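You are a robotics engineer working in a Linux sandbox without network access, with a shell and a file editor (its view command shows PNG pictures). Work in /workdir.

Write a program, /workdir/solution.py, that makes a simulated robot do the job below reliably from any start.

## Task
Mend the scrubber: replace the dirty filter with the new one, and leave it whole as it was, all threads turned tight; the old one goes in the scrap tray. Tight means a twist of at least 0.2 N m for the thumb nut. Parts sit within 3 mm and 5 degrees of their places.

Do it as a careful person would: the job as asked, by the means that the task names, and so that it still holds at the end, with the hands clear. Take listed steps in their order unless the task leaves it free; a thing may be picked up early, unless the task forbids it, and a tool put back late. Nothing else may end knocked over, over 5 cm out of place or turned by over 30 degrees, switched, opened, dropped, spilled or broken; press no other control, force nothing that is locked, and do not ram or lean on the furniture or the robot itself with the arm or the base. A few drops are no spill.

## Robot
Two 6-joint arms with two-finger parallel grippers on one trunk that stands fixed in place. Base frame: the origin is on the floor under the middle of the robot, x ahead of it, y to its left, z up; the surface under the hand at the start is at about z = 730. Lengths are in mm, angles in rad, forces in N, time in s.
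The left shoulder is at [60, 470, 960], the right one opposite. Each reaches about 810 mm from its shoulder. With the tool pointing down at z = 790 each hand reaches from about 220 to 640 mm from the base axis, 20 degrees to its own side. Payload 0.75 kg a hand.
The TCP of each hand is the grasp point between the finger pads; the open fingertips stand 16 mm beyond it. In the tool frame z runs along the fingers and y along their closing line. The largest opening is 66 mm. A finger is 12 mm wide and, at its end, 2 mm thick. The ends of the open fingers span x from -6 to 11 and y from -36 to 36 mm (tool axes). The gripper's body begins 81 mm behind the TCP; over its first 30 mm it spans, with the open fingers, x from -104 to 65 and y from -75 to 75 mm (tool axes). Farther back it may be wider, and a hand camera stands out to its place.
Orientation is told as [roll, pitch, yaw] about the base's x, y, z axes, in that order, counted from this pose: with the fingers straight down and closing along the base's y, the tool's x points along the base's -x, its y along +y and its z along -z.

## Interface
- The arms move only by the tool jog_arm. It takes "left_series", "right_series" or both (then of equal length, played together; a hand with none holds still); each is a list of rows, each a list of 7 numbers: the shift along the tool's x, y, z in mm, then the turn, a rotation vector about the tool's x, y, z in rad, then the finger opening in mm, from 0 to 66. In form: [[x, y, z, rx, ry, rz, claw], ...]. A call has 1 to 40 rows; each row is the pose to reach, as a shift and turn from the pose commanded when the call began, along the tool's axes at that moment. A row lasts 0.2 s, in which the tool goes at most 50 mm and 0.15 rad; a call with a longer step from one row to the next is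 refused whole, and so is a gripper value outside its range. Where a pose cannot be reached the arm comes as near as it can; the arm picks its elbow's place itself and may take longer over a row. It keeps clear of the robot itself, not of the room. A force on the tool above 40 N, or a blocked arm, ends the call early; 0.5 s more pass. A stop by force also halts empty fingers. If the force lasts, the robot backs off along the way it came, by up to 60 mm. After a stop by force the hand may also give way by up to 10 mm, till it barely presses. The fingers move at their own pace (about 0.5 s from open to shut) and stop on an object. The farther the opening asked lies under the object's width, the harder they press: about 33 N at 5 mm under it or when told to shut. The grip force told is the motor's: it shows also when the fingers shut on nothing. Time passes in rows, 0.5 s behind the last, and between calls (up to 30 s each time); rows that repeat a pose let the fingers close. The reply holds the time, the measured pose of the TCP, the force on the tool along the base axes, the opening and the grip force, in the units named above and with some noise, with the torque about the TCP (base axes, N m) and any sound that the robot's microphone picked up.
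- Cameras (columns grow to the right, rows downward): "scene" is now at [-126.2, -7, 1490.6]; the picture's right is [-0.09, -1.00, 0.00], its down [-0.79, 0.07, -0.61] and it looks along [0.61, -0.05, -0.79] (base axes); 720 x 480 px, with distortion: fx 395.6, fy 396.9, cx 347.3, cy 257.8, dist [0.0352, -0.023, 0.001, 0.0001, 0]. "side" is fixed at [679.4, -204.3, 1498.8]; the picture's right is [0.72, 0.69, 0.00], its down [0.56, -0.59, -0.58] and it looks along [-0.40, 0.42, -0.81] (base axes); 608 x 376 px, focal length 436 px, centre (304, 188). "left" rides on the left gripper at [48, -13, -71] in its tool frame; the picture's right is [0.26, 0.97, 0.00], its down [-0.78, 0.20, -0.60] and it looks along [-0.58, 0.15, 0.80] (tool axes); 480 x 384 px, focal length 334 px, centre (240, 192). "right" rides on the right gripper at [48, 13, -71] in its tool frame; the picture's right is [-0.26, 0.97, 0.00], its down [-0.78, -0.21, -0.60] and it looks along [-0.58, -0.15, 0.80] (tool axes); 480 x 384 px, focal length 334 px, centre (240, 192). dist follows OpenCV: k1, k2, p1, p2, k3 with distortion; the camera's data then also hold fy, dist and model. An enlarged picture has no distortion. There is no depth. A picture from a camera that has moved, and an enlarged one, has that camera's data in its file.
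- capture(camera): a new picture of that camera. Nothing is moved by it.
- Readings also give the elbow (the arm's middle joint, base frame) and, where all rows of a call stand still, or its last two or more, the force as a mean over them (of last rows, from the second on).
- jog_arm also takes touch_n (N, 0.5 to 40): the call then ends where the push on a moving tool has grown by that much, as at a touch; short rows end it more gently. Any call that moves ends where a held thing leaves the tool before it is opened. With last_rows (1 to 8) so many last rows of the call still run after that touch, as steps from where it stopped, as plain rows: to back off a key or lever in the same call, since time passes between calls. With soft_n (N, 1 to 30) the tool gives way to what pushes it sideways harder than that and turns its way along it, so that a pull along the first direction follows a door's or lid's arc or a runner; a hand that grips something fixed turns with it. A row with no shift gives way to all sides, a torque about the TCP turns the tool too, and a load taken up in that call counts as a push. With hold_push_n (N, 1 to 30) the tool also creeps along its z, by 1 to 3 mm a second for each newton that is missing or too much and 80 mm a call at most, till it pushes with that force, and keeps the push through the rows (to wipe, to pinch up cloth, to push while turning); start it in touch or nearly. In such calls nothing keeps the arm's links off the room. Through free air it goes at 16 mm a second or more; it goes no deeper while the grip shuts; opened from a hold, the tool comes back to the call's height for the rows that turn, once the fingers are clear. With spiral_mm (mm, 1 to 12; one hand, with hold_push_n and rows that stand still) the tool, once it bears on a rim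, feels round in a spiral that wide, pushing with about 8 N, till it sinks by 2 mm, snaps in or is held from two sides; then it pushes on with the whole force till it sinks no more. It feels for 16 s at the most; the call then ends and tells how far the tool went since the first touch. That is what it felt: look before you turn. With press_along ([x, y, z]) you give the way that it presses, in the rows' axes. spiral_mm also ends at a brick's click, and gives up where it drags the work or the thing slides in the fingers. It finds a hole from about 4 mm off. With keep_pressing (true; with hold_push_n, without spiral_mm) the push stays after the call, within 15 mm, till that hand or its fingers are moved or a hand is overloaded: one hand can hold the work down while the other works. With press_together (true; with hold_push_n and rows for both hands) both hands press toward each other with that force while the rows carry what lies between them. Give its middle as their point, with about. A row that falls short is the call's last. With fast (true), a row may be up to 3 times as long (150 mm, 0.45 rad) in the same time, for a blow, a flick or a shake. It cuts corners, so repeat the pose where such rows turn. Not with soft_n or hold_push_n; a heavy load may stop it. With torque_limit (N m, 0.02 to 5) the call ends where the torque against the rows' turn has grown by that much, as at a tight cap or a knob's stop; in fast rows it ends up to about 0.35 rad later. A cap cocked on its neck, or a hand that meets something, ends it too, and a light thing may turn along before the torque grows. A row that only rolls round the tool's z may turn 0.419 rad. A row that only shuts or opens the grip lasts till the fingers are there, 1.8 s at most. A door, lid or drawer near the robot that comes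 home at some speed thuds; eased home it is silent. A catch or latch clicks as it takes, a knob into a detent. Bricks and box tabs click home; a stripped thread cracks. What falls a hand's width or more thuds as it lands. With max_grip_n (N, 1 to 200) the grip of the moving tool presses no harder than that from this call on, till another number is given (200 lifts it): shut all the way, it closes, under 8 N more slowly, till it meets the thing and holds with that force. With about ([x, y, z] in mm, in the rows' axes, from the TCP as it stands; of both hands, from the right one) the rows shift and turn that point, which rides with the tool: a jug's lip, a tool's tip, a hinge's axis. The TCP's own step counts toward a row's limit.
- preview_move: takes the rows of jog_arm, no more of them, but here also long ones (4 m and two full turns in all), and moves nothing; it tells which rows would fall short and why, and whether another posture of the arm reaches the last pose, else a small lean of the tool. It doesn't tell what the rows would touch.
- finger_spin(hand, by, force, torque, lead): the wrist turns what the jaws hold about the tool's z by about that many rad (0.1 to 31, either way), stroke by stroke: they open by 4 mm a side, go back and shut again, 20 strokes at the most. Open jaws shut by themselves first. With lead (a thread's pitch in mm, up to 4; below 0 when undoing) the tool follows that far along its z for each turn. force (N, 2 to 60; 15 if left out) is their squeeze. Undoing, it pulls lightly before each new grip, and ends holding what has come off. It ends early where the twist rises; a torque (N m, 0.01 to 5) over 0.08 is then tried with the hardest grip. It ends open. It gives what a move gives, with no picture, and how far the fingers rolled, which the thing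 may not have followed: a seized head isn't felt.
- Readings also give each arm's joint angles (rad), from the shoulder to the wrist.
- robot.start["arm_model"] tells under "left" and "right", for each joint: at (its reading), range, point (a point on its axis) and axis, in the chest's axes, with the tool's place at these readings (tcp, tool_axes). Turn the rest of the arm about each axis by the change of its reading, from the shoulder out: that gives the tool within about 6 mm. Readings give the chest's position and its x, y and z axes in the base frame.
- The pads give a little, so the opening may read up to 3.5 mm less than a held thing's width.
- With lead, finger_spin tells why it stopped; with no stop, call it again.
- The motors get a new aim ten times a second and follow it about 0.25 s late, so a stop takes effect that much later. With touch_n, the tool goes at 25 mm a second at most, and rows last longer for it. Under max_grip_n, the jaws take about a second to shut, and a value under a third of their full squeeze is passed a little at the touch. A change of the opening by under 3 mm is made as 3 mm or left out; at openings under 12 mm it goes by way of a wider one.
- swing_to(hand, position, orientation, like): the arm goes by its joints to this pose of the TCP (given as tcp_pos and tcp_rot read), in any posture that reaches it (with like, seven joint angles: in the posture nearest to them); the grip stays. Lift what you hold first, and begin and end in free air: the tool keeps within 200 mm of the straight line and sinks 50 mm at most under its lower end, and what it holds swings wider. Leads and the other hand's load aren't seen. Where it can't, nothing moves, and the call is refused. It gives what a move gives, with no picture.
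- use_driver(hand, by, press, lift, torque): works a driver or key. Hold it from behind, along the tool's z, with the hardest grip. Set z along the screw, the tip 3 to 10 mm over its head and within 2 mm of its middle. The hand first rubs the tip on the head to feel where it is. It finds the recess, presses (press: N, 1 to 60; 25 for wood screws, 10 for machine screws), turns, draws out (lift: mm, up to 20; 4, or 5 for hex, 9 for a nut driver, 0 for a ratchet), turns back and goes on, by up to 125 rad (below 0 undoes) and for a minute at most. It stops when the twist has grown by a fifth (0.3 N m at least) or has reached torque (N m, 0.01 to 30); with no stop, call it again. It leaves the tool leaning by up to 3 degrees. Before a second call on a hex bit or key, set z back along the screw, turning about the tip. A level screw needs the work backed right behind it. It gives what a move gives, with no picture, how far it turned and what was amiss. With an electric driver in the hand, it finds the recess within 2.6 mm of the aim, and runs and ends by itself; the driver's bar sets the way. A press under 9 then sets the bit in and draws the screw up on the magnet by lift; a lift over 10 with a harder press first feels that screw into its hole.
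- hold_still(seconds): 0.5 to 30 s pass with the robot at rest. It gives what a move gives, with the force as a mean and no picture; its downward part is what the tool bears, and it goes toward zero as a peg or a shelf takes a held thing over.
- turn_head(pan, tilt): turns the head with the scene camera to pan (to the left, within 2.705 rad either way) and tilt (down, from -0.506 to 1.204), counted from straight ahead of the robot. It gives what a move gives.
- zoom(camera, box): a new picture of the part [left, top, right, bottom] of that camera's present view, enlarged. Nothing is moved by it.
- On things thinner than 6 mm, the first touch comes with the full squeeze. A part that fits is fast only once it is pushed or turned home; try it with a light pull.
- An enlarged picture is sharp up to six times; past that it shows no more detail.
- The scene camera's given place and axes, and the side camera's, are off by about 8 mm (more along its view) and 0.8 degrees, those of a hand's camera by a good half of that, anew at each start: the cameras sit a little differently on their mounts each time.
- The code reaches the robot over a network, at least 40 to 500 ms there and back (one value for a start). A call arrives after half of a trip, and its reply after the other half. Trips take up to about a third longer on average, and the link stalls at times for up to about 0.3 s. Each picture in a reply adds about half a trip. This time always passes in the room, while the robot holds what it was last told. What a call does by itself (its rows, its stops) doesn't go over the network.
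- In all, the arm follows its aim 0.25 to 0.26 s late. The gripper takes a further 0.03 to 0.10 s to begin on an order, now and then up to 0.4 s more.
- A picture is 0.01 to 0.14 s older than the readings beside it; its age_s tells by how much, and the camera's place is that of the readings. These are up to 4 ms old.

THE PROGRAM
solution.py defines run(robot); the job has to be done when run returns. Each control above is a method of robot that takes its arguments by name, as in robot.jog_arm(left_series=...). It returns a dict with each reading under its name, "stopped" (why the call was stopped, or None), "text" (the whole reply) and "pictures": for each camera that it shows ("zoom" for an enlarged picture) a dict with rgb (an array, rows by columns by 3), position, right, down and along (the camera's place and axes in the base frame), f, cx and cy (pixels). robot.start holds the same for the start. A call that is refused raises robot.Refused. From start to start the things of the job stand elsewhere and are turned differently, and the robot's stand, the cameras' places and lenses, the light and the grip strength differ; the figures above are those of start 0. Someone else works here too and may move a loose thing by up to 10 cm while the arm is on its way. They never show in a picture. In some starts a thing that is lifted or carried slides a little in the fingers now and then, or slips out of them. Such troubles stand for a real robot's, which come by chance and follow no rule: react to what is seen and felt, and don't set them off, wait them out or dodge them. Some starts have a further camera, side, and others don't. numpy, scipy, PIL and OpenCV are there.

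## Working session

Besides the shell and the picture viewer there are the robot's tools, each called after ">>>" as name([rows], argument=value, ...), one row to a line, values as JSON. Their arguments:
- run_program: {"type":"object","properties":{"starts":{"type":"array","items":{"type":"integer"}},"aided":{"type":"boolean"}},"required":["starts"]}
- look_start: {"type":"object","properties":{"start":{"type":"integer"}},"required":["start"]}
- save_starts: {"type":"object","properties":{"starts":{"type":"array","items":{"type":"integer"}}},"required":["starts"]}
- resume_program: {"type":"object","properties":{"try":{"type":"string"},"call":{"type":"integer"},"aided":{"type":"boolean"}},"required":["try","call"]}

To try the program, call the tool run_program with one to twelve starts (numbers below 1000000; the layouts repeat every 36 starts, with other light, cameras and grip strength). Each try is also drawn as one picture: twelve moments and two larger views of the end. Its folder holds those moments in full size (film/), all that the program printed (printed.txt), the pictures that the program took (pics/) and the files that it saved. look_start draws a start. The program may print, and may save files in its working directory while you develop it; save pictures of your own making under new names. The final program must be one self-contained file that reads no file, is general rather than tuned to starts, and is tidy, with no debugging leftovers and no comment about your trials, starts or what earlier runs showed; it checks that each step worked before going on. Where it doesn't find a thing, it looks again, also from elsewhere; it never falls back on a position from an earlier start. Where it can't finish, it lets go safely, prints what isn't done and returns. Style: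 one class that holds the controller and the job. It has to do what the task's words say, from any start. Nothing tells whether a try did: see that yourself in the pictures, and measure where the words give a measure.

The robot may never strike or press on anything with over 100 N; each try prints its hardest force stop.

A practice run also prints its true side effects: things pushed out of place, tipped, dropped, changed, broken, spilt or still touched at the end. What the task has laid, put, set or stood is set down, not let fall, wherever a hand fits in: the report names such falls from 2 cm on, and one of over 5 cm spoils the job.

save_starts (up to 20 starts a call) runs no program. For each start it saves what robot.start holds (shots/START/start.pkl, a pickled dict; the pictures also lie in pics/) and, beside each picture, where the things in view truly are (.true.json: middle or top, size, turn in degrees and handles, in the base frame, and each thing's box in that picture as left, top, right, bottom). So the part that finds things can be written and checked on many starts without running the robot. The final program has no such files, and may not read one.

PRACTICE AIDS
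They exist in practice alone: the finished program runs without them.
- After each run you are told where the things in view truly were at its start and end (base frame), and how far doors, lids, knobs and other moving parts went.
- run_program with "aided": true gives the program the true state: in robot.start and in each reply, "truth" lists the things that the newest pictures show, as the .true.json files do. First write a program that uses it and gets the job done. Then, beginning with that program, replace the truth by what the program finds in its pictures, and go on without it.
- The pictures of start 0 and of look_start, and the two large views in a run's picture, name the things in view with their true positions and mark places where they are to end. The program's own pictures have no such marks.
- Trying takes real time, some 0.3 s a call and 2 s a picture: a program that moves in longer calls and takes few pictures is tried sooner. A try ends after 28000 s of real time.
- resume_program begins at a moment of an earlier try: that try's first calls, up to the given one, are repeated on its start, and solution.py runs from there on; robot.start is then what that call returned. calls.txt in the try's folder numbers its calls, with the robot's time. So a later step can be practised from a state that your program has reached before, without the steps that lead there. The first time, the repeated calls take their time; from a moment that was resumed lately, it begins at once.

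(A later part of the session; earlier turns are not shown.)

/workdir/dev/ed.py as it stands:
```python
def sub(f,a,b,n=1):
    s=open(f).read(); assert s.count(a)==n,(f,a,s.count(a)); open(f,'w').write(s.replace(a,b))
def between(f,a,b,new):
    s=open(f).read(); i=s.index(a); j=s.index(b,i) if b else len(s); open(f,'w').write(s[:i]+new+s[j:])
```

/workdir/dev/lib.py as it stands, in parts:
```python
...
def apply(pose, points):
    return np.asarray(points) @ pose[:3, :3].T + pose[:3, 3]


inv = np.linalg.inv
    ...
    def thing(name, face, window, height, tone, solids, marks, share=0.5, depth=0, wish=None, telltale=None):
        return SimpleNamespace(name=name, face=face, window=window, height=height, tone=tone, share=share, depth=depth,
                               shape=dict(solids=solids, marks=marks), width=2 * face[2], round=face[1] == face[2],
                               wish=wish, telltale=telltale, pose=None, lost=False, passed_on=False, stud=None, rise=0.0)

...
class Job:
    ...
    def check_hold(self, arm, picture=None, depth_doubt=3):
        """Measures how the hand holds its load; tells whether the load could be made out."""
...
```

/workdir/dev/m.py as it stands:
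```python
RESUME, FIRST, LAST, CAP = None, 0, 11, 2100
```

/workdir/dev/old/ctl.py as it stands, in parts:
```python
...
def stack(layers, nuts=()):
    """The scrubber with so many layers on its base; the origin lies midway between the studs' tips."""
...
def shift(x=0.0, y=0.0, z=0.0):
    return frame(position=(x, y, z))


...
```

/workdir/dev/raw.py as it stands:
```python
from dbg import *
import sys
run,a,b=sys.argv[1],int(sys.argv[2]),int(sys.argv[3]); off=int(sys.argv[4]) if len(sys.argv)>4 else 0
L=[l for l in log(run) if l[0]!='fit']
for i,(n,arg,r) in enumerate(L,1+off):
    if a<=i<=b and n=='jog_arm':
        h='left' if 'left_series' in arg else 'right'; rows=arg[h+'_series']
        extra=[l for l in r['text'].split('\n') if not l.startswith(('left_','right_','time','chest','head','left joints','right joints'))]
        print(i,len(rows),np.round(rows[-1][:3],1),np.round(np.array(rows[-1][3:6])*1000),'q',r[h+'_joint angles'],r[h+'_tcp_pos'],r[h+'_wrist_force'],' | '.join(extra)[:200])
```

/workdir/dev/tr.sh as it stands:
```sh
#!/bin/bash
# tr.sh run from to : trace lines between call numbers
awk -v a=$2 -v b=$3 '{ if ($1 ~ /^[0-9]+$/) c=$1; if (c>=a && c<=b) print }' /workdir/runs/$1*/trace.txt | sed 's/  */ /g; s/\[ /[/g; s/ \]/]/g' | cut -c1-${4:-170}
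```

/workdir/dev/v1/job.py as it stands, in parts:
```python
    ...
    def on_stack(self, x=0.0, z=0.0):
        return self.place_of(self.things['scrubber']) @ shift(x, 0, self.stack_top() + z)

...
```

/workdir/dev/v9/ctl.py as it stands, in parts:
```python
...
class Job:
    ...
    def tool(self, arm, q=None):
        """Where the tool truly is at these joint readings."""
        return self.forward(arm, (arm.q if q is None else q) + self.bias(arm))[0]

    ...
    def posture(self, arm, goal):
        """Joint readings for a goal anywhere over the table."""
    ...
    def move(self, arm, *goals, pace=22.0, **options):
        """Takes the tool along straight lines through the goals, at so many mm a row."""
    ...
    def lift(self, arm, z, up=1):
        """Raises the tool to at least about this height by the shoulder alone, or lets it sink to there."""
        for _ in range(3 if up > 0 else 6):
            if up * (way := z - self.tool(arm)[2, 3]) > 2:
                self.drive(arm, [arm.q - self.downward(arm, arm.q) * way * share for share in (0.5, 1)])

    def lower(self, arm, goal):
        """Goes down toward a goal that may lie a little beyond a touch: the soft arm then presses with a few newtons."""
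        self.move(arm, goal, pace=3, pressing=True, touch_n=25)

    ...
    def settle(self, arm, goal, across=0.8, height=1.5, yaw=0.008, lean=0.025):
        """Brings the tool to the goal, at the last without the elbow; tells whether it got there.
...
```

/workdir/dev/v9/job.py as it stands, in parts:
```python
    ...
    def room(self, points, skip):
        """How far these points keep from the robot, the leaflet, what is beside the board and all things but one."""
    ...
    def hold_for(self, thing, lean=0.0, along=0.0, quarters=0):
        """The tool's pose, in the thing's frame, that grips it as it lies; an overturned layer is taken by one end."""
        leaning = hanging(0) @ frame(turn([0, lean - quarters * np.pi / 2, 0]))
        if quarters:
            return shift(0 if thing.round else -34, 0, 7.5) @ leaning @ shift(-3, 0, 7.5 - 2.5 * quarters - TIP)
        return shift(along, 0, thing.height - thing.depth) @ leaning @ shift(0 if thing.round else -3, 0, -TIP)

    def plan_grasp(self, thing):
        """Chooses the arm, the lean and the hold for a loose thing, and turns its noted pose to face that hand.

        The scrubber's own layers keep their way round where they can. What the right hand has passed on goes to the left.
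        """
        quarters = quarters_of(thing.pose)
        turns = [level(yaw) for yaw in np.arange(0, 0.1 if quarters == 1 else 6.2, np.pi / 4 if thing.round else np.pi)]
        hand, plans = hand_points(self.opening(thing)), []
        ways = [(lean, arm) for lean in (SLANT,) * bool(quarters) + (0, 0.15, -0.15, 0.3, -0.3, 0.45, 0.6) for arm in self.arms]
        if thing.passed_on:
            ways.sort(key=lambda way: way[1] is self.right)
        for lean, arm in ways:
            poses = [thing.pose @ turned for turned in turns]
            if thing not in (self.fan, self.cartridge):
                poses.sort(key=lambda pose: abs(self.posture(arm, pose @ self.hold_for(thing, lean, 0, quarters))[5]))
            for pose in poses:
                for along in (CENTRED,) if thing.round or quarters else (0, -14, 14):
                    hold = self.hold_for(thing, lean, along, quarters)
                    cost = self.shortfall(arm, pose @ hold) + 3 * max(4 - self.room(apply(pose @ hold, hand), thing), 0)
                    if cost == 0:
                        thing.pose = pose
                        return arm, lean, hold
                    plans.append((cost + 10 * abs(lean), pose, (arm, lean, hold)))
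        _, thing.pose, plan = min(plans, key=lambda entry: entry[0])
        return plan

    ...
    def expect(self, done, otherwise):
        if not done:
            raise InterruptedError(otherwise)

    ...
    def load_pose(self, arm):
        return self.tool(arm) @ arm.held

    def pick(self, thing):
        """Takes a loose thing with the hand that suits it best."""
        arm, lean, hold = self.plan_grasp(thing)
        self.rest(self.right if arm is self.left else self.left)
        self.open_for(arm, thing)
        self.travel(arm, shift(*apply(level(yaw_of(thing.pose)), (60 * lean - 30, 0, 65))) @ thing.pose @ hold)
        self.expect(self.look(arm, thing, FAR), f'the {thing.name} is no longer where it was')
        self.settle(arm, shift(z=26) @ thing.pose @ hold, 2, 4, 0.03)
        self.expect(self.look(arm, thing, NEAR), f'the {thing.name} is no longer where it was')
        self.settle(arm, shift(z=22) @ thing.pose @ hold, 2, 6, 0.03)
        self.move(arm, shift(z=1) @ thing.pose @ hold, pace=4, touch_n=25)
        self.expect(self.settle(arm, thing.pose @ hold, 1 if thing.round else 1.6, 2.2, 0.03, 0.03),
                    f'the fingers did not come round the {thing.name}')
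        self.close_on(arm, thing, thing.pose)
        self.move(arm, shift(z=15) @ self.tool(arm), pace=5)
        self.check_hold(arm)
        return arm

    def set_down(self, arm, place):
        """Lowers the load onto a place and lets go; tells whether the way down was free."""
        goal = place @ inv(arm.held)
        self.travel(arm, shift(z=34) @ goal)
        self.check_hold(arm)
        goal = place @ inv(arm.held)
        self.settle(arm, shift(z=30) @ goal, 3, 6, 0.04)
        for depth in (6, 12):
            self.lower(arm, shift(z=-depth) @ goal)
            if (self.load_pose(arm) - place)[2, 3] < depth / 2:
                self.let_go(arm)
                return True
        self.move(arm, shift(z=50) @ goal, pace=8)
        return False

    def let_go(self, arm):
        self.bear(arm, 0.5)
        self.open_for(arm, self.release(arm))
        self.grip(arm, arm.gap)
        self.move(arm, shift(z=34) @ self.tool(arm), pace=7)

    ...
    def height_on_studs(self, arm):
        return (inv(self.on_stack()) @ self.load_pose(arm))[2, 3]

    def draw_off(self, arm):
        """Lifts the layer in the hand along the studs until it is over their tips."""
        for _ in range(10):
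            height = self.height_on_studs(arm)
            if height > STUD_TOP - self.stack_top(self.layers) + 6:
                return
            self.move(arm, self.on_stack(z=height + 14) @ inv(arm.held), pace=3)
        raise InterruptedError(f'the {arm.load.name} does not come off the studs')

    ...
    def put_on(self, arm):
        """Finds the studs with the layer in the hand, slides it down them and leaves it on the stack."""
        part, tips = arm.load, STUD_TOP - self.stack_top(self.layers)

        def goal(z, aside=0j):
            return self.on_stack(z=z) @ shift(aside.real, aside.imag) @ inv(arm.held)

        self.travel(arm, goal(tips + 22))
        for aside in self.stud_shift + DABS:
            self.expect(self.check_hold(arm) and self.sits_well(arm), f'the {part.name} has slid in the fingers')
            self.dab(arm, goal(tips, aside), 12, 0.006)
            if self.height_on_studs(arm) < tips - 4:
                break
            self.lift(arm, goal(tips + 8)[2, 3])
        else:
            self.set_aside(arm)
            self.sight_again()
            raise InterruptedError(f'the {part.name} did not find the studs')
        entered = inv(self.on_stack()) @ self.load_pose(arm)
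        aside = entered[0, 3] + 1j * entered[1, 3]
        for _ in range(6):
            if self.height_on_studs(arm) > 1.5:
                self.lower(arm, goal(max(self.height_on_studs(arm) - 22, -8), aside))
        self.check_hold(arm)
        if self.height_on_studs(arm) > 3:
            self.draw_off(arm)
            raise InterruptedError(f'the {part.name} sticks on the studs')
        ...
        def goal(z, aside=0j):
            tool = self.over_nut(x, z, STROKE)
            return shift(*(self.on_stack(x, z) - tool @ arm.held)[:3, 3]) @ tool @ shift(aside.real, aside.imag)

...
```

```bash
cd /workdir/dev; ./tr.sh 032_start154 432 492 200; python raw.py 032_start157 316 319 | cut -c1-400
```

```text
432 t656 settle 2 True [0.4 -1. -0.7 -0.5 -0.3 0.]
433 t658 roll J7 1.014 gap 53.0 32.9 F [-2.6, 5.1, 1.6] M 0.04 [277.9 125.3 764.8]
434 t660 TRUE cart 273,126,764,-1,0
434 t660 move [277.3 126.7 778.5] [0.6 -1.4 1.3 -0.3 -0.3 0.1] [0.5, -2.6, -3.8]
435 t660 hold cartridge True #115 0.90 [0.4 0.9 -0.5 -0.3 0.3 -0.1] [0.6 -0.3 -1.1 -0.9 -0.1 -0.2]
436 t665 TRUE cart 430,36,860,-90,0
437 t665 hold cartridge True #116 0.93 [0. 0. -0.1 0. -0. 0.] [0.6 -0.3 -1.2 -0.9 -0.2 -0.1]
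438 t666 TRUE cart 432,30,856,-90,1
439 t668 TRUE cart 427,33,848,-91,1
440 t669 TRUE cart 432,33,848,-90,1
440 t669 settle 3 True [-1.9 0.2 1.9 0. 0.2 -0.3]
442 t671 TRUE cart 430,33,847,-90,1
443 t672 TRUE cart 428,34,847,-90,0
445 t675 settle 4 True [-0.2 0.5 -1.3 -0. 0.1 0.3]
446 t677 TRUE cart 430,35,836,-90,0
446 t677 dab [-1.3 -0.4 5.8 0.1 -0.1 0.2] [0.9, -1.8, 1.0] h 40.2
447 t680 TRUE cart 431,33,828,-90,1
447 t680 move press [433.2 32.7 843.3] [-1.2 1.2 -13.7 0.5 0.5 0.2] [-1.1, 0.5, 18.9]
448 t682 move press [433.3 32.4 843.1] [-1.3 1.4 -21.9 1. 1. -0.] [-7.8, 9.2, 21.5]
449 t685 move press [433.5 32.4 843.3] [-1.5 1.5 -22.2 1.3 1. -0.1] [-11.0, 12.0, 15.7]
450 t688 move press [433.7 32.3 843.2] [-1.7 1.6 -21.9 1.3 0.9 -0.1] [-9.0, 9.4, 20.1]
451 t692 TRUE new 431,33,776,90,0
451 t692 move press [434. 32. 843.4] [-1.9 1.8 -22.3 1.2 1. -0.1] [-15.4, 18.1, 16.5]
452 t695 move press [434. 31.8 843.5] [-2. 2.1 -22.1 1.1 1.1 -0.1] [-10.5, 13.3, 19.0]
453 t695 hold cartridge True #117 0.92 [-0.3 -0. 0.1 -0. 1.1 0.1] [0.3 -0.4 -1.1 -0.9 0.9 -0.]
454 t697 TRUE cart 430,34,841,-90,0
454 t697 move [432.1 33. 856.5] [-0.4 -0.3 1. -0.1 -0.1 -0.2] [-1.3, 0.3, -3.5]
455 t699 TRUE cart 429,34,854,-90,0
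455 t699 move [431.6 33.3 869.4] [0.1 -0.5 1. 0.1 -0.1 0.3] [-0.5, 0.8, -3.3]
>>> Trying again: the cartridge sticks on the studs.
456 t702 TRUE cart 428,33,897,-91,0
456 t702 move [430. 33.2 912.2] [1.6 0.1 -2.8 0.1 0.1 0.1] [-2.0, 1.3, -4.5]
456 t702 ===== 7 fit the cartridge
457 t703 TRUE cart 432,30,870,-90,1
458 t703 hold cartridge True #118 0.93 [0. 0.1 -0. 0.1 0. 0.] [0.3 -0.3 -1.1 -0.8 0.9 0.]
459 t705 TRUE cart 428,34,844,-90,0
460 t706 TRUE cart 428,34,846,-90,0
461 t707 TRUE cart 430,32,852,-91,2
461 t707 settle 3 True [-0.1 0.6 -1.5 0.4 0.6 0.3]
465 t712 TRUE cart 431,32,856,-90,2
465 t712 settle 3 True [-0.4 0.3 1.3 0.3 0.3 0.]
466 t714 TRUE cart 430,34,834,-90,1
466 t714 dab [-1.3 0.6 7.9 0.3 0.6 0.1] [2.5, -1.4, 1.6] h 38.1
467 t717 TRUE cart 432,33,828,-90,1
467 t717 move press [433.8 32.5 843.2] [-1.4 0.5 -15.9 0.7 0.8 -0.3] [-8.5, 9.9, 10.9]
468 t720 move press [434.1 32.3 843.] [-1.7 0.7 -21.8 0.8 0.7 -0.2] [-10.7, 13.0, 17.9]
469 t723 move press [434.1 32.1 843.] [-1.7 0.9 -22. 1.1 1. -0.1] [-4.2, 7.7, 22.9]
470 t726 move press [434. 31.7 843.4] [-1.6 1.2 -22.4 1. 0.9 -0.2] [-10.6, 13.4, 17.3]
471 t729 move press [434.3 31. 843.8] [-1.9 2. -22.4 0.9 0.9 -0.1] [-15.4, 20.7, 17.5]
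472 t732 move press [434.1 31.2 843.5] [-1.7 1.7 -21.8 1. 1. -0.] [-3.5, 5.0, 21.7]
473 t732 hold cartridge True #119 0.91 [-0.4 -0.1 0.2 -0.1 1.2 0.1] [-0. -0.4 -0.9 -0.9 2.1 0.1]
474 t734 TRUE cart 429,33,846,-90,1
474 t734 move [431.4 32.9 860.6] [0.3 0.1 -3. 0.2 0.3 -0.1] [-1.2, 0.9, -4.0]
475 t736 TRUE cart 429,33,858,-90,0
475 t736 move [431. 32.9 872.9] [0.7 0.1 1.7 0.1 0. -0.] [-0.3, 0.5, -3.6]
>>> Trying again: the cartridge sticks on the studs.
476 t739 TRUE cart 430,32,902,-90,0
476 t739 move [431.9 31.7 917.] [-0.9 1.2 -4.2 0.2 0.1 0.] [-1.6, 2.8, -3.8]
476 t739 ===== 7 fit the cartridge
477 t740 TRUE cart 431,31,865,-90,1
478 t740 hold cartridge True #120 0.90 [0. 0.1 -0.1 0.1 0. 0.] [-0. -0.3 -1. -0.8 2.1 0.1]
479 t742 TRUE cart 429,34,851,-90,1
480 t743 TRUE cart 430,34,848,-90,0
480 t743 settle 2 True [-0.3 -0.6 2.6 -0.4 -0.3 -0.1]
481 t744 TRUE cart 429,34,846,-90,0
482 t746 TRUE cart 428,34,843,-90,0
482 t746 dab [0.6 0.2 -0.5 -0. -0.3 -0.1] [-6.4, 9.5, 5.0] h 46.5
483 t748 TRUE cart 429,33,850,-90,0
483 t748 lift 1 0.1
484 t748 hold cartridge True #121 0.91 [0. -0. 0.1 -0.1 -0. -0.] [-0. -0.4 -1. -0.9 2.1 0.1]
485 t749 settle 1 True [-0.4 -1. -1. 0.1 -0.2 0.1]
487 t751 TRUE cart 430,29,849,-91,2
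488 t753 TRUE cart 431,32,850,-90,1
489 t754 settle 3 True [0.1 -0.3 2.2 0. 0. -0.2]
490 t756 TRUE cart 429,32,842,-90,1
490 t756 dab [-0.3 1.4 -0.3 0.1 0.2 -0.1] [-7.0, 9.7, 5.2] h 46.3
491 t758 TRUE cart 430,30,847,-90,1
492 t759 TRUE cart 431,29,851,-90,1
492 t759 lift 2 0.6
317 3 [-1.   4.8 10.5] [-13.  15.  -1.] q [0.88, 0.621, 0.0, 1.644, 0.063, 0.88, 0.909] [341.8, 114.5, 777.8] [0.3, -0.1, 2.2] 
318 14 [ 1.5  0.  37.4] [-3.  5.  3.] q [0.88, 0.668, 0.0, 1.648, 0.063, 0.827, 0.916] [341.0, 115.2, 755.0] [-1.6, 0.6, 6.8] stopped in row 14 (left hand): the force on the tool changed by as much as was asked; the commanded pose now lies on the row's line, as far along as the tool got
319 8 [-1.4  0.1 24. ] [-0.  8.  4.] q [0.881, 0.668, 0.0, 1.648, 0.063, 0.824, 0.918] [341.6, 114.4, 755.2] [-0.9, 0.5, 4.3] stopped in row 7 (left hand): the force on the tool changed by as much as was asked; the commanded pose now lies on the row's line, as far along as the tool got
```

```bash
cd /workdir/dev; ./tr.sh 032_start158 484 520 200; echo; ./tr.sh 032_start159 410 450 200
```

```text
484 t679 settle 2 True [-1.3 0.3 1.6 0.5 0.3 0.]
485 t679 look left cartridge True #127 0.78 [1. 0.5 -0.2 -0.1 0.3 -0.2] [260.3 118.3 738.7] y-1 t0.0
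486 t681 move [262.9 118.9 762.2] [0.4 -0.6 1.8 -0.1 -0.4 -0.1] [-2.9, 5.4, 1.7]
487 t683 roll J7 1.033 gap 53.0 33.0 F [-4.6, 5.3, 6.1] M 0.05 [263.2 118.5 762.3]
488 t684 TRUE cart 268,117,764,-1,0
488 t684 move [264. 118.3 776.8] [-0.8 0.2 0.4 0. 0.2 0.] [0.9, -0.4, -4.4]
489 t684 hold cartridge True #128 0.86 [0.7 0.4 -0.7 -0.4 0.4 0.3] [0.9 0.1 0. -0.5 -0. 0.1]
490 t690 TRUE cart 427,38,863,-90,1
491 t690 hold cartridge True #129 0.89 [-0.1 -0. 0. -0.1 0.1 0.1] [0.8 0.1 0.1 -0.6 0.1 0.2]
492 t691 TRUE cart 430,34,849,-90,1
492 t691 settle 1 True [-0.7 1.5 0.6 -0.1 0.2 0.1]
493 t692 TRUE cart 429,35,844,-90,1
494 t693 settle 1 True [-0. 0.4 1.6 0.2 0. -0.]
495 t696 TRUE cart 429,36,832,-90,0
495 t696 dab [-0.7 0.3 10.6 -0.2 -0.4 -0.] [-4.5, 5.4, 0.0] h 35.4
496 t698 TRUE cart 431,34,828,-90,2
496 t698 move press [424.9 33.1 840.] [-2.6 2.8 -18.1 0.9 1. -0.1] [-3.2, 3.7, 22.7]
497 t701 move press [424.9 32.9 840.] [-2.6 2.9 -22. 1.1 1. -0.1] [-8.2, 9.3, 20.6]
498 t704 move press [425.2 32.8 839.9] [-2.9 3. -21.9 1.3 0.9 -0.2] [-5.0, 5.0, 23.1]
499 t707 move press [424.9 32.9 840.] [-2.6 2.9 -22.1 1.3 1.2 -0.1] [-13.9, 15.8, 17.2]
500 t710 move press [425.2 32.7 839.9] [-2.8 3.2 -21.9 1.2 1.2 -0.1] [-3.8, 4.4, 24.6]
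501 t712 move press [425. 32.7 839.9] [-2.7 3.1 -22.1 1.3 1.1 -0.1] [-6.8, 9.3, 20.6]
502 t712 hold cartridge True #130 0.90 [-0.4 0. 0.1 0.1 1.3 0.1] [0.5 0.1 0.2 -0.5 1.4 0.2]
503 t715 TRUE cart 430,35,842,-90,1
503 t715 move [423.6 34.8 854.] [-1.5 1.1 -0.1 0.1 0.4 -0.2] [2.9, -3.9, -2.9]
504 t716 TRUE cart 427,38,854,-90,0
504 t716 move [420.9 38. 866.] [1.2 -2. 2. -0.1 -0.4 0.2] [-0.8, 1.2, -5.0]
>>> Trying again: the cartridge sticks on the studs.
505 t719 TRUE cart 429,38,893,-90,0
505 t719 move [422.4 37.7 905.6] [-1.5 0.3 0.3 0.1 -0. 0.] [-1.4, 0.7, -4.6]
505 t719 ===== 7 fit the cartridge
506 t721 TRUE cart 430,35,870,-90,1
507 t721 hold cartridge True #131 0.88 [-0. -0. 0.1 -0.3 0.1 -0.] [0.5 0. 0.2 -0.7 1.5 0.2]
508 t722 TRUE cart 430,36,850,-90,1
508 t722 settle 1 True [-0.1 -0.8 0.1 -0.1 0.2 -0.1]
510 t724 TRUE cart 428,35,850,-90,1
511 t726 TRUE cart 430,35,850,-90,1
511 t726 settle 2 True [0.1 -0.5 2.1 -0. -0.1 -0.1]
512 t728 TRUE cart 428,37,831,-90,1
512 t728 dab [0.4 -0.3 11.4 -0.3 -0.3 -0.2] [1.3, -1.8, 2.4] h 34.6
513 t730 TRUE cart 429,36,809,-90,1
513 t730 move press [422.7 35.9 820.7] [-1.3 0.8 0.4 0.1 0.1 -0.2] [-0.6, 0.9, 2.0]
514 t732 TRUE cart 430,34,796,-90,1
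514 t732 move press [423.4 34. 808.3] [-2.1 2.6 -8. 0.3 0.4 -0.1] [0.3, 1.2, 14.5]
515 t732 hold cartridge True #132 0.83 [-0. 0. -0. 0.2 0.1 0.] [0.4 0.1 0.2 -0.5 1.6 0.2]
519 t736 sight left True #133 0.72 [2.6 1. 0.1 -1. -0.4 -0.1] s29 [423.8 36.6 739.3] -90.3 [-9 1 0 3 47 -14] 
519 t736 ===== 8 fit the fan
519 t736 plan fan left 0 [3. 0. 21.8] [308.4 216.4 740.2] y-0 t0.0

410 t717 settle 1 True [-0.1 -1. 0.8 -0.5 0.1 -0.2]
411 t719 TRUE new 292,-7,748,-180,0
411 t719 roll J7 1.126 gap 52.9 32.6 F [0.7, -1.0, 5.1] M -0.04 [294.5 -6. 761.6]
412 t721 TRUE new 292,-7,761,-180,0
412 t721 move [294.3 -5.8 774.5] [0.3 -0.1 2.1 -0. 0. 0.1] [2.8, -5.3, -3.9]
413 t721 hold new filter True #117 0.70 [0.6 1.4 -0.9 -0.2 0.2 -0.] [0.7 -0.2 -0.1 -0.8 0.2 -0.3]
414 t727 TRUE new 429,34,860,90,0
415 t727 hold new filter True #118 0.75 [-0. -0. -0. 0.1 0.1 0.1] [0.7 -0.2 -0.1 -0.7 0.3 -0.2]
416 t729 TRUE new 431,30,848,90,1
417 t730 TRUE new 428,34,847,90,0
418 t732 TRUE new 430,32,847,89,1
418 t732 settle 3 True [0.7 0.1 0.2 -0. 0.1 0.2]
420 t735 settle 1 True [0.4 -0.4 1.2 -0.2 0. -0.]
421 t737 TRUE new 429,36,827,90,1
421 t737 dab [0.2 -2.3 12.4 -1. -0.8 -0.1] [-6.4, 7.4, 0.0] h 51.7
422 t740 TRUE new 432,34,827,90,1
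422 t740 move press [430.4 32.4 840.9] [-3. 2.8 -21.3 1.2 1.2 -0.1] [0.0, -1.6, 10.9]
423 t743 move press [430.4 32.2 840.4] [-2.9 3. -21.6 1.3 0.9 -0.1] [-12.3, 14.4, 17.6]
424 t746 move press [430.5 32. 840.4] [-3.1 3.2 -22. 1.2 1. -0.1] [-11.6, 12.0, 17.8]
425 t750 move press [430.5 32.1 840.4] [-3. 3.1 -22. 1.3 1.2 -0.1] [-3.6, 4.9, 22.7]
426 t753 TRUE new 431,34,817,90,2
426 t753 move press [429.8 33.2 831.1] [-2.3 2. -12.8 0.7 0.7 0.1] [-3.3, 3.3, -0.3]
427 t756 TRUE new 430,34,797,89,2
427 t756 move press [429.3 32.9 811.7] [-1.9 2.3 -2.6 0.6 0.5 0.5] [2.1, -0.9, 2.3]
428 t756 hold new filter True #119 0.70 [-0.5 0. 0.1 -0.1 2.6 0.2] [0.2 -0.2 -0. -0.8 2.9 0.]
429 t758 TRUE base 431,33,787,-90,2; new 431,31,811,90,1
429 t758 move [430. 30.5 826.1] [-2. 2.5 -0.4 0.3 0.1 0.1] [7.5, -7.5, -2.0]
430 t760 TRUE base 430,35,785,-90,0; new 429,36,825,90,0
430 t760 move [427.8 35.5 839.1] [0.2 -2.6 1.1 -0.1 -0.1 -0.3] [4.4, -4.9, -3.0]
431 t762 TRUE new 431,34,841,90,0
431 t762 move [429.3 33.3 855.3] [-1.3 -0.3 -2.2 -0.2 0.1 -0.1] [-1.4, 2.1, -2.5]
432 t764 TRUE new 430,31,857,90,1
432 t764 move [428.1 30.7 871.4] [-0.1 2.2 -2.1 0.5 0.5 -0.1] [6.1, -6.6, -0.5]
>>> Trying again: the new filter sticks on the studs.
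433 t767 TRUE new 428,33,893,90,0
433 t767 move [425.9 32.1 907.8] [2.2 -1.4 3.6 -0.5 -0.6 0.2] [-1.0, 0.9, -3.9]
433 t767 ===== 6 fit the new filter
434 t769 TRUE new 431,34,864,90,1
435 t769 hold new filter True #120 0.73 [-0. -0. 0.1 -0. -0. 0.1] [0.2 -0.2 0.1 -0.8 2.9 0.1]
436 t771 TRUE new 429,34,845,90,1
437 t772 TRUE new 431,29,850,90,1
438 t774 TRUE new 430,34,850,90,1
438 t774 settle 3 True [0.4 -1.2 -2.8 -0.4 -0.4 0.1]
440 t776 TRUE new 433,34,852,90,1
441 t778 TRUE new 432,32,853,90,1
442 t779 TRUE new 431,33,851,90,1
442 t779 settle 3 True [-0.2 -0.1 -4. -0.2 -0.1 -0.]
443 t782 TRUE new 427,35,841,89,0
443 t782 dab [1.9 -1.2 -1.2 -0.5 -0.5 0.3] [-3.0, 4.5, 6.9] h 65.2
444 t783 TRUE new 428,34,846,89,0
444 t783 lift 1 -1.3
445 t783 hold new filter True #121 0.72 [0. -0. 0. -0.1 -0.2 -0.] [0.2 -0.2 0.1 -0.9 2.7 0.1]
446 t785 TRUE new 432,30,850,89,1
446 t785 settle 1 True [-1.1 1.2 -2.2 0.4 0.1 0.4]
447 t786 TRUE new 432,29,847,89,2
449 t789 TRUE new 430,31,848,90,1
```

```bash
cd /workdir/dev; grep -c STOP ../runs/032_*/trace.txt; grep STOP ../runs/032_start1{54,55,56,58,59,60,61,62,63,64,65}/trace.txt | cut -c1-150 | head -30; ./tr.sh 032_start160 628 700 190
```

```text
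../runs/032_start154/trace.txt:1
../runs/032_start155/trace.txt:1
../runs/032_start156/trace.txt:0
../runs/032_start157/trace.txt:28
../runs/032_start158/trace.txt:0
../runs/032_start159/trace.txt:1
../runs/032_start160/trace.txt:1
../runs/032_start161/trace.txt:1
../runs/032_start162/trace.txt:0
../runs/032_start163/trace.txt:1
../runs/032_start164/trace.txt:0
../runs/032_start165/trace.txt:0
../runs/032_start154/trace.txt:837 t1243 STOP row 11 (left hand): the torque grew by the amount asked
../runs/032_start155/trace.txt:308 t484 STOP row 15 (left hand): touch
../runs/032_start159/trace.txt:328 t558 STOP row 14 (left hand): touch
../runs/032_start160/trace.txt:299 t452 STOP row 14 (left hand): touch
../runs/032_start161/trace.txt:285 t442 STOP row 14 (left hand): touch
../runs/032_start163/trace.txt:141 t205 STOP row 23 (left hand): the held thing left the tool
628 t978 settle 1 True [0.1 0.2 -1.3 0. 0.3 0.1]
629 t979 roll J7 0.899 gap 24.6 32.9 F [-0.2, 0.2, 2.1] M 0.02 [403.3 107.3 763.2]
630 t980 TRUE nut 396,113,758,-9,1
630 t980 move [401.2 108.7 775.1] [2.1 -1.4 3.2 -0.5 -0.5 -0.2] [1.7, -1.5, -4.0]
631 t980 hold right nut True #175 0.55 [-0.1 0. -0.6 -0.3 -0.3 -0.] [-1.5 -0. -1.7 -0.3 -0.1 0.1]
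632 t986 TRUE nut 480,47,862,97,5
633 t986 hold right nut True #176 0.40 [-0.5 -0. -2.3 0.2 1.7 0.] [-2. -0. -4. -0.2 1.7 0.1]
633 t986 sight left True #177 0.72 [-0. 0.6 -0.1 0.2 -0. 0.1] s1 [483.9 79.1 740.2] -91.6 [30 -2 -5 -41 -36 -94] [39. 0.2 34.3]
634 t988 TRUE nut 483,48,851,97,4
635 t989 TRUE nut 479,51,846,97,3
636 t991 TRUE nut 479,49,846,97,3
636 t991 settle 3 True [2.2 -0.9 2.2 2. 1.8 -0.1]
637 t991 hold right nut True #178 0.51 [-0.1 -0.1 -1. 0.5 2.2 0.] [-2.2 -0.2 -5. 0.3 3.8 0.1]
637 t991 sight left True #179 0.68 [-0.3 0.1 -0.6 0.1 -0. 0.1] s1 [483.7 79.4 740.3] -91.5 [30 -4 -3 -41 -36 -94] [36.4 -1.3 17.3]
638 t993 TRUE nut 478,46,845,97,4
638 t993 settle 1 True [-0.9 1.1 -0.1 0.3 0. 0.1]
640 t995 TRUE nut 473,50,840,97,2
641 t996 TRUE nut 477,47,842,97,3
641 t996 settle 2 True [0. 0.5 -1.5 0.1 0.2 0.]
642 t999 TRUE nut 477,47,838,97,3
642 t999 dab [-0.8 0.4 -0.9 1.9 1.5 0.] [-4.8, 5.2, 4.4] h 9.0
643 t999 hold right nut True #180 0.56 [-0. 0. 0.2 0.2 -1.4 -0.] [-2.2 -0.1 -4.8 0.5 2.5 0.1]
643 t999 sight left True #182 0.59 [0.4 -0.1 0.1 0.2 -0.1 0.1] s1 [483.5 79.4 740.3] -91.5 [30 -4 -2 -41 -36 -94] [38.2 -2.2 9.]
645 t1004 TRUE nut 480,46,848,97,4
645 t1004 lift 2 1.6
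646 t1006 TRUE nut 482,49,848,97,4
646 t1006 settle 1 True [-0.6 -0.9 -1.7 -0.1 -0.2 -0.1]
647 t1006 TRUE nut 483,49,851,97,4
648 t1008 TRUE nut 479,51,838,97,2
649 t1009 TRUE nut 479,49,837,98,3
651 t1012 settle 4 True [0.4 0.4 4.2 -0.4 -0.5 0.4]
652 t1014 TRUE cart 481,85,796,-90,0; nut 481,48,835,97,0
652 t1014 dab [-0.1 -0.3 2.7 2. 2. 0.3] [0.3, -0.4, 9.5] h 5.4
653 t1014 hold right nut True #183 0.50 [0.3 -0.1 0. 0. -1.4 0.] [-1.3 -0.1 -5.8 0.5 1.1 0.1]
>>> Trying again: the right nut has slid in the fingers.
654 t1018 TRUE nut 480,49,874,97,3
654 t1018 move [480.4 46.6 895.5] [1.8 -1.4 1.7 1.5 1.5 0.1] [3.9, -3.8, -2.1]
654 t1018 ===== 10 tighten the right nut
655 t1018 spots scrap tray 0.20 [499.8 244.3 741.5] y-1 t0.0
655 t1018 place right nut [394.3 111.7 740.3] y-1 t0.0
656 t1023 TRUE nut 395,111,787,-12,3
657 t1023 hold right nut True #185 0.55 [0.1 0.2 -0.2 -0. 1.3 -0.] [-1.2 0.1 -6. 0.5 2.3 0.1]
658 t1025 TRUE nut 391,115,777,-11,3
658 t1025 settle 1 True [0.3 -0.2 0.1 -0.9 -1. -0.5]
659 t1028 TRUE nut 392,113,746,-12,2
659 t1028 move press [394.8 110.9 767.] [-0.4 0.9 -4.9 0. -0.1 0.4] [-1.3, 2.0, 9.2]
661 t1030 TRUE nut 392,113,745,-12,0
663 t1032 look left right nut True #186 0.56 [-0.6 -0.1 1. 0.3 0.3 -0.] [394.2 110.4 740.2] y-2 t0.0
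663 t1032 plan right nut left 0 [1.5 0. 21.8] [394.2 110.4 740.2] y-92 t0.0
665 t1038 look left right nut True #187 0.72 [0.4 1. -1.3 0. -1. -0.] [395.1 110.4 739.8] y-92 t0.0
667 t1042 settle 2 True [-1.2 0.5 1.4 0.2 0.5 -0.2]
668 t1042 look left right nut True #188 0.57 [-0.3 0.3 0. 0.3 -0. -0.] [395.4 110.8 740.1] y-92 t0.0
669 t1045 move [395.9 107.7 764.9] [-0.5 1.6 -2. 0.5 0.2 -0.] [0.0, -1.9, 5.3]
678 t1057 settle 9 True [-1.2 0.9 -2.8 0.1 0.3 -0.3]
679 t1058 roll J7 -0.681 gap 24.6 33.4 F [-4.1, 2.6, 15.6] M 0.11 [396.6 108.5 764.8]
680 t1060 TRUE nut 387,118,747,-12,2
680 t1060 move [390.4 112.7 765.9] [6.2 -4.2 13.9 -1.4 -1.9 0.2] [-1.3, 0.5, -2.9]
681 t1060 hold right nut True #189 0.41 [-0.3 1.1 -0.6 -0.3 -0.5 0.] [-2.7 -0.2 -3.5 -0.6 -0.5 -0.3]
682 t1068 TRUE nut 481,51,859,-173,4
683 t1068 hold right nut True #190 0.47 [-0.8 0.1 -2.8 -0. 3.8 0.] [-3.5 -0.2 -6.2 -0.6 3.3 -0.3]
>>> Trying again: the right nut has slid in the fingers.
683 t1068 ===== 10 tighten the right nut
684 t1068 spots scrap tray 0.20 [499.9 244.4 741.4] y-1 t0.0
684 t1068 place right nut [394.3 111.7 740.3] y-1 t0.0
685 t1074 TRUE nut 393,112,782,79,3
686 t1074 hold right nut True #192 0.54 [0. 0.1 -0.2 0.3 0.9 0.] [-3.5 -0.1 -6.4 -0.3 4.2 -0.4]
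687 t1076 TRUE nut 392,114,775,79,3
687 t1076 settle 1 True [-0.6 0.4 0.6 -0.8 -0.8 0.]
688 t1080 TRUE nut 392,113,745,79,0
688 t1080 move press [396.7 110.5 768.3] [-1. 1.2 -5.7 0. 0.1 -0.2] [-1.6, 2.2, 15.9]
692 t1083 look left right nut True #193 0.60 [-0.2 0.4 0.1 0.2 0.2 -0.] [394.9 110.8 740.2] y-1 t0.0
692 t1083 plan right nut left 0 [1.5 0. 21.8] [394.9 110.8 740.2] y-91 t0.0
694 t1089 look left right nut True #194 0.74 [0.4 0.3 -1.5 -0.1 -1. -0.] [395.2 110.9 739.8] y-91 t0.0
696 t1094 settle 2 True [0.5 -0.3 1.5 -0.1 0.3 -0.2]
697 t1094 look left right nut True #195 0.53 [-0.2 0.2 0. 0.2 -0.5 -0.] [395.4 111.3 740.1] y-91 t0.0
698 t1096 move [396.3 107.9 765.1] [-0.9 1.8 -2.2 0.6 0.1 0.] [-4.7, 4.0, 4.6]
```

```bash
cd /workdir/dev; cat > e12.py <<'E'
from ed import *
sub('ctl.py','self.move(arm, goal, pace=3, pressing=True, touch_n=25)','self.move(arm, goal, pace=3, pressing=True, touch_n=32)')
between('job.py','        for depth in (6, 12):','        self.move(arm, shift(z=50) @ goal, pace=8)','''        for depth, leeway in ((5, 3.5), (11, 6), (0, 6)):
            if depth and self.reply['stopped']:
                continue
            self.lower(arm, shift(z=-depth) @ goal)
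            if (self.load_pose(arm) - place)[2, 3] < leeway:
                self.let_go(arm)
                return True
''')
between('job.py','        entered = inv(self.on_stack()) @ self.load_pose(arm)','        self.let_go(arm)\n        self.layers.append(part)','''        aside = entered = self.shift_on_studs(arm)
        for _ in range(9):
            before = self.height_on_studs(arm)
            self.lower(arm, goal(max(before - 22, -8), aside))
            if 1.5 < self.height_on_studs(arm) < before - 14:
                continue
            self.check_hold(arm)
            if self.height_on_studs(arm) < 3:
                break
            aside -= 0.6 * (self.shift_on_studs(arm) - entered)
            self.lift(arm, self.tool(arm)[2, 3] + 5)
        else:
            self.draw_off(arm)
            raise InterruptedError(f'the {part.name} sticks on the studs')
        self.stud_shift = (self.stud_shift + entered) / 3
''')
sub('job.py','''    def draw_off(self, arm):''','''    def shift_on_studs(self, arm):
        return complex(*(inv(self.on_stack()) @ self.load_pose(arm))[:2, 3])

    def draw_off(self, arm):''')
sub('job.py','''Finds the studs with the layer in the hand, slides it down them and leaves it on the stack."""''','''Finds the studs with the layer in the hand and slides it down them, easing it sideways where it catches."""''')
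sub('job.py','''                poses.sort(key=lambda pose: abs(self.posture(arm, pose @ self.hold_for(thing, lean, 0, quarters))[5]))
''','''                poses.sort(key=lambda pose: awkwardness(arm, pose @ self.hold_for(thing, lean, 0, quarters)))
''')
sub('job.py','''        if thing.passed_on:
            ways.sort(key=lambda way: way[1] is self.right)
''','''        if thing.passed_on:
            ways.sort(key=lambda way: way[1] is self.right)

        def awkwardness(arm, goal):
            return abs(self.posture(arm, goal)[5]) + 0.3 * max(12 - self.room(apply(goal, hand), thing), 0)

''')
sub('job.py','''        self.move(arm, shift(z=1) @ thing.pose @ hold, pace=4, touch_n=25)
        self.expect(self.settle(arm, thing.pose @ hold, 1 if thing.round else 1.6, 2.2, 0.03, 0.03),
                    f'the fingers did not come round the {thing.name}')
''','''        goal = shift(z=-1.2 * thing.round) @ thing.pose @ hold
        self.move(arm, shift(z=1) @ goal, pace=4, touch_n=25)
        self.expect(self.settle(arm, goal, 1 if thing.round else 1.6, 2.2, 0.03, 0.03), f'the fingers did not come round the {thing.name}')
''')
E
python e12.py; ./mk.sh m.py; ./tr.sh 032_start155 300 316 190; python raw.py 032_start155 307 310 | cut -c1-200; grep -h "settle" ../runs/032_*/trace.txt | awk '{print $4, $5}' | sort | uniq -c | sort -k2n
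```

```text
300 t465 TRUE fan 430,84,815,-90,0
300 t465 hold fan True #71 0.75 [0.4 1.1 -0.2 -0. 0.2 0.2] [0.3 -0. -0.9 -0.2 0.4 0.2]
301 t468 TRUE fan 429,85,828,-90,0
301 t468 move [429.9 83.2 843.] [-0.1 -0. 1. -0.1 -0.2 -0.2] [3.4, -2.9, -1.8]
302 t470 TRUE fan 428,85,841,-90,0
302 t470 move [428.7 83.2 855.9] [1.1 -0.1 1.1 -0. -0.2 0.2] [0.6, -0.9, -4.0]
303 t472 TRUE fan 429,85,856,-90,0
303 t472 move [430.3 83.3 870.7] [-0.5 -0.2 -0.7 0. -0. -0.1] [-0.7, 0.8, -4.3]
304 t472 hold fan True #72 0.76 [-0. -0. 0. -0.2 -0. 0.] [0.2 -0. -0.9 -0.4 0.3 0.2]
305 t472 spots scrap tray 0.40 [448.9 250.7 738.7] y1 t0.0
305 t472 spots new filter 0.68 [383.8 -59.6 736.9] y76 t0.0; 0.07 [272.2 -165.6 739.8] y-0 t0.0; 0.05 [346.4 -134.9 739.4] y-0 t0.0; 0.03 [406. -139.8 739.1] y-5 t0.0
305 t472 place fan [317. 265.5 739.5] y0 t0.0
306 t479 TRUE fan 318,262,783,0,1
307 t479 hold fan True #78 0.73 [-0.1 0. 0.1 0.2 -0. 0.] [0.1 0. -0.8 -0.2 0.3 0.2]
308 t484 STOP row 15 (left hand): touch
308 t484 TRUE fan 316,263,747,0,0
308 t484 move press [319.5 265. 761.8] [0.2 0.4 -5.7 0.1 -0. 0.1] [-1.6, 0.8, 2.6]
311 t487 look left fan True #79 0.83 [-0.9 0.1 0.5 0.2 1. 0.1] [315.9 265.1 739.7] y0 t0.0
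311 t487 ===== 4 take off the cartridge
313 t492 sight left True #80 0.74 [0.2 0.1 -0.2 0.2 -0.2 0.] s1 [429.7 85.8 739.4] -89.8 [-2 -8 10 3 -12 -46] 
315 t496 settle 2 True [0.8 0.6 2.9 -0. -0.1 -0.2]
316 t496 sight left True #81 0.72 [-0.2 -0.2 0.5 -0.4 -0.1 0.] s2 [429.9 85.9 739.6] -89.8 [-2 -6 8 2 -11 -46] 
308 15 [ 2.   1.6 41.2] [-11.  10.   7.] q [0.674, 0.398, 0.0, 2.175, -0.009, 0.576, 0.719] [319.8, 264.5, 761.1] [-1.6, 0.8, 2.6] stopped in row 15 (left hand): the force on the tool changed by as mu
309 1 [0. 0. 0.] [0. 0. 0.] q [0.675, 0.398, 0.0, 2.175, -0.016, 0.576, 0.728] [319.9, 264.7, 761.2] [0.9, -0.5, 1.2] 
310 6 [ -4.9  -3.3 -45.3] [ 18. -25.   3.] q [0.674, 0.288, 0.0, 2.173, -0.014, 0.681, 0.723] [320.2, 264.7, 798.3] [-0.1, -0.2, -3.4] 
    353 1 True
    309 2 True
    158 3 True
     57 4 True
     38 5 True
     23 6 True
     10 7 True
      2 8 True
      1 9 True
      1 10 True
      1 11 True
```

```bash
cd /workdir/dev; ./tr.sh 032_start163 136 175 170; echo; ./tr.sh 032_start158 465 484 170; echo;  ./tr.sh 032_start162 366 385 170
```

```text
136 t196 TRUE nut 430,71,835,98,0
136 t196 roll J7 2.740 gap 24.6 32.7 F [1.1, -1.2, 9.7] M -0.06 [429.9 74.7 850.6]
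137 t197 roll J7 2.747 gap 24.3 32.7 F [-2.8, 2.3, 8.2] M -0.05 [430. 74.7 850.7]
138 t198 TRUE nut 431,70,842,99,1
138 t198 lift 1 -1.7
139 t198 hold left nut True #31 0.56 [0.3 0.3 -1.1 -0.3 -0.2 0.] [-0.7 -0.6 -1. -0.5 0.8 0.]
140 t198 spots scrap tray 0.33 [449.6 204.6 739.4] y0 t0.0
140 t198 spots new filter 0.71 [482.8 -147.6 739.3] y83 t0.0; 0.05 [475.8 -201.1 738.9] y-8 t0.0; 0.05 [267.8 -215.9 739.4] y0 t0.0; 0.05 [331.9 290.1 739.4] y0 t0.0
140 t198 place left nut [296. 67.9 738.9] y0 t0.0
141 t205 STOP row 23 (left hand): the held thing left the tool
141 t205 TRUE nut 300,64,745,-13,0
>>> Trying again: the left nut slipped out of the hand.
142 t208 move [300. 66.4 839.6] [-0. -0.3 -0.7 -0.1 0.1 -0.2] [-0.2, 0.4, -3.1]
144 t211 sight left True #39 0.78 [-0. -0.2 0.2 0.1 0. -0.] s0 [431. 38.6 738.8] -89.8 [17 13 -18 -65 22 21] 
144 t211 ===== 1 take off the left nut
147 t216 spots left nut 0.48 [299.4 66.4 738.5] y90 t0.0
149 t220 look left left nut True #44 0.47 [-1.1 1.9 -2. 0.8 -1.3 0.] [300.6 65.7 738.2] y90 t0.0
151 t224 look left left nut True #48 0.47 [0.4 0.2 -4.2 1.7 -1.2 0.] [300.5 66. 738.5] y90 t0.0
151 t224 plan left nut left 0 [1.5 0. 21.8] [300.5 66. 738.5] y-45 t0.0
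153 t228 look left left nut True #49 0.73 [0.5 0.2 -0.7 -0.4 0.3 -0.] [300.8 65.9 738.5] y-45 t0.0
156 t232 settle 3 True [-0.6 -0.3 0.4 0.1 0.2 -0.4]
157 t232 look left left nut True #50 0.47 [-0.7 -0.2 0.8 -0.4 0. 0.] [300.3 66.1 739.] y-45 t0.0
158 t236 move [301.6 63.7 763.] [-0.3 1.4 -1.3 0.3 0.2 0.2] [0.2, -0.6, 2.4]
159 t237 settle 1 True [0.6 0.3 1.7 0.1 0.1 0.3]
160 t238 roll J7 0.218 gap 24.6 32.8 F [0.7, -1.0, 3.7] M 0.0 [300.7 65. 758.9]
161 t240 TRUE nut 299,66,759,-13,1
161 t240 move [300.1 66.9 772.5] [0.6 -1.9 1.4 -0.4 -0.3 -0.1] [2.3, -2.0, -3.4]
162 t240 hold left nut True #51 0.46 [-0.2 -0.3 -0.8 0.3 0. 0.] [-1.3 0.2 1.1 0.6 -0. 0.4]
163 t240 spots scrap tray 0.06 [392.6 221. 738.7] y84 t0.0
163 t240 spots new filter 0.70 [482.9 -147.6 739.3] y83 t0.0; 0.05 [299.9 296.4 738.5] y0 t0.0; 0.04 [268.2 -185.1 738.6] y0 t0.0; 0.03 [413.7 -188.9 738.] y6 t0.0
163 t240 place left nut [295.9 68.2 738.8] y0 t0.0
164 t245 TRUE nut 297,67,781,32,1
165 t245 hold left nut True #57 0.47 [-0.4 -0.3 0.3 -0. 0.6 -0.] [-1.7 -0.1 1.4 0.6 0.6 0.4]
166 t249 TRUE nut 296,66,745,33,0
166 t249 move press [297.4 68.5 758.7] [-0.1 0. -5.5 -0.1 0. -0.2] [-3.1, 6.0, 14.3]
170 t252 look left left nut True #58 0.54 [0.5 -0. 1. -0.3 0. -0.] [296.6 68.2 739.] y0 t0.0
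170 t252 ===== 2 take off the right nut
172 t261 sight left True #59 0.80 [-0.5 -0.3 -0.4 0. 0.1 -0.1] s0 [430.7 38.9 738.8] -89.9 [17 11 -15 -65 21 21] 
174 t264 settle 2 True [0.3 -1. -0.8 1.3 1.1 0.2]
175 t264 sight left True #60 0.79 [-0.1 -0.1 0.1 0. 0. -0.] s0 [430.6 39. 738.9] -89.9 [17 11 -15 -65 21 21] 

466 t652 look left cartridge True #116 0.74 [-1.4 0.3 -0.6 0.1 0.7 0.2] [308.3 134.1 738.7] y-0 t0.0
467 t654 TRUE cart 267,117,750,-1,0
470 t658 settle 4 True [-0.8 -0.7 1.6 0.1 0.2 -0.2]
471 t658 look left cartridge False #117 0.20 [5.4 -16.3 -0.1 1.1 1.4 -0.2] [308.3 134.1 738.7] y-0 t0.0
>>> Trying again: the cartridge is no longer where it was.
473 t662 move [310.9 136.3 827.3] [1.4 -1.5 0.5 -0.2 -0.1 -0.2] [-0.2, 1.9, -3.5]
473 t662 ===== 7 fit the cartridge
476 t665 spots cartridge 0.34 [260.6 117.7 739.5] y-1 t0.0; 0.00 [147.5 -158.4 738.2] y-90 t0.0; 0.00 [147.4 -50.4 738.2] y-90 t0.0; 0.00 [147.4 3.6 738.2] y-90 t0.0
478 t671 look left cartridge True #123 0.74 [-1.2 0.3 -0.8 -0.2 0.8 0.3] [259.5 118. 738.7] y-1 t0.0
480 t674 look left cartridge True #125 0.77 [0.1 -0.1 0.1 -0.1 0.6 0.1] [259.6 117.9 738.8] y-1 t0.0
480 t674 plan cartridge left 0 [3. 0. 24.3] [259.6 117.9 738.8] y-1 t0.0
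482 t676 look left cartridge True #126 0.78 [-0.3 -0.1 0.1 -0.1 0.6 -0.] [259.3 117.8 738.9] y-1 t0.0
484 t679 settle 2 True [-1.3 0.3 1.6 0.5 0.3 0.]

366 t590 look left scrap tray True #100 0.86 [-1.3 -0.3 -0.2 0.3 -0. 0.3] [409.3 201.7 738.6] y1 t0.0
366 t590 ===== 6 fit the new filter
366 t590 plan new filter right 0 [3. 0. 22.3] [463.1 -91.7 740.3] y-17 t0.0
369 t600 look right new filter True #101 0.81 [0.6 0.6 0. -0.3 0.1 0.7] [463.9 -91.3 740.3] y-17 t0.0
370 t603 TRUE new 389,-97,748,-14,0
371 t604 settle 2 True [-0.5 0.5 -0.4 0.4 -0.3 -0.2]
372 t604 look right new filter False #102 0.27 [12.7 -18.7 1.3 0.8 -0.2 2.8] [463.9 -91.3 740.3] y-17 t0.0
>>> Trying again: the new filter is no longer where it was.
374 t609 move [468.1 -92.7 826.5] [-0.4 0.3 2.8 0.1 0.1 0.] [2.4, 2.6, -2.5]
374 t609 ===== 6 fit the new filter
377 t614 spots new filter 0.70 [398.6 -95.3 740.1] y-15 t0.0; 0.07 [398.9 276.4 738.7] y0 t0.0; 0.05 [485.6 288.5 739.] y-0 t0.0; 0.05 [268.9 -193.2 738.8] y-0 t0.0
379 t619 look right new filter True #108 0.84 [0.4 0.6 0.3 -0. 0.1 0.7] [399.1 -94.9 740.4] y-14 t0.0
381 t622 look right new filter True #110 0.82 [-0.1 0. 0.1 0.2 -0. -0.] [399. -94.8 740.4] y-14 t0.0
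381 t622 plan new filter right 0 [3. 0. 22.3] [399. -94.8 740.4] y-14 t0.0
383 t629 look right new filter True #111 0.79 [0.5 -0.1 -0.3 -0.4 0. 0.] [399.5 -95.1 740.2] y-14 t0.0
384 t632 settle 1 True [1.9 -0.3 1.5 0.1 -0.3 -0.3]
385 t632 look right new filter True #112 0.83 [-0.1 0.2 -0.3 -0.3 0.2 -0.1] [399.5 -94.9 739.9] y-14 t0.0
```

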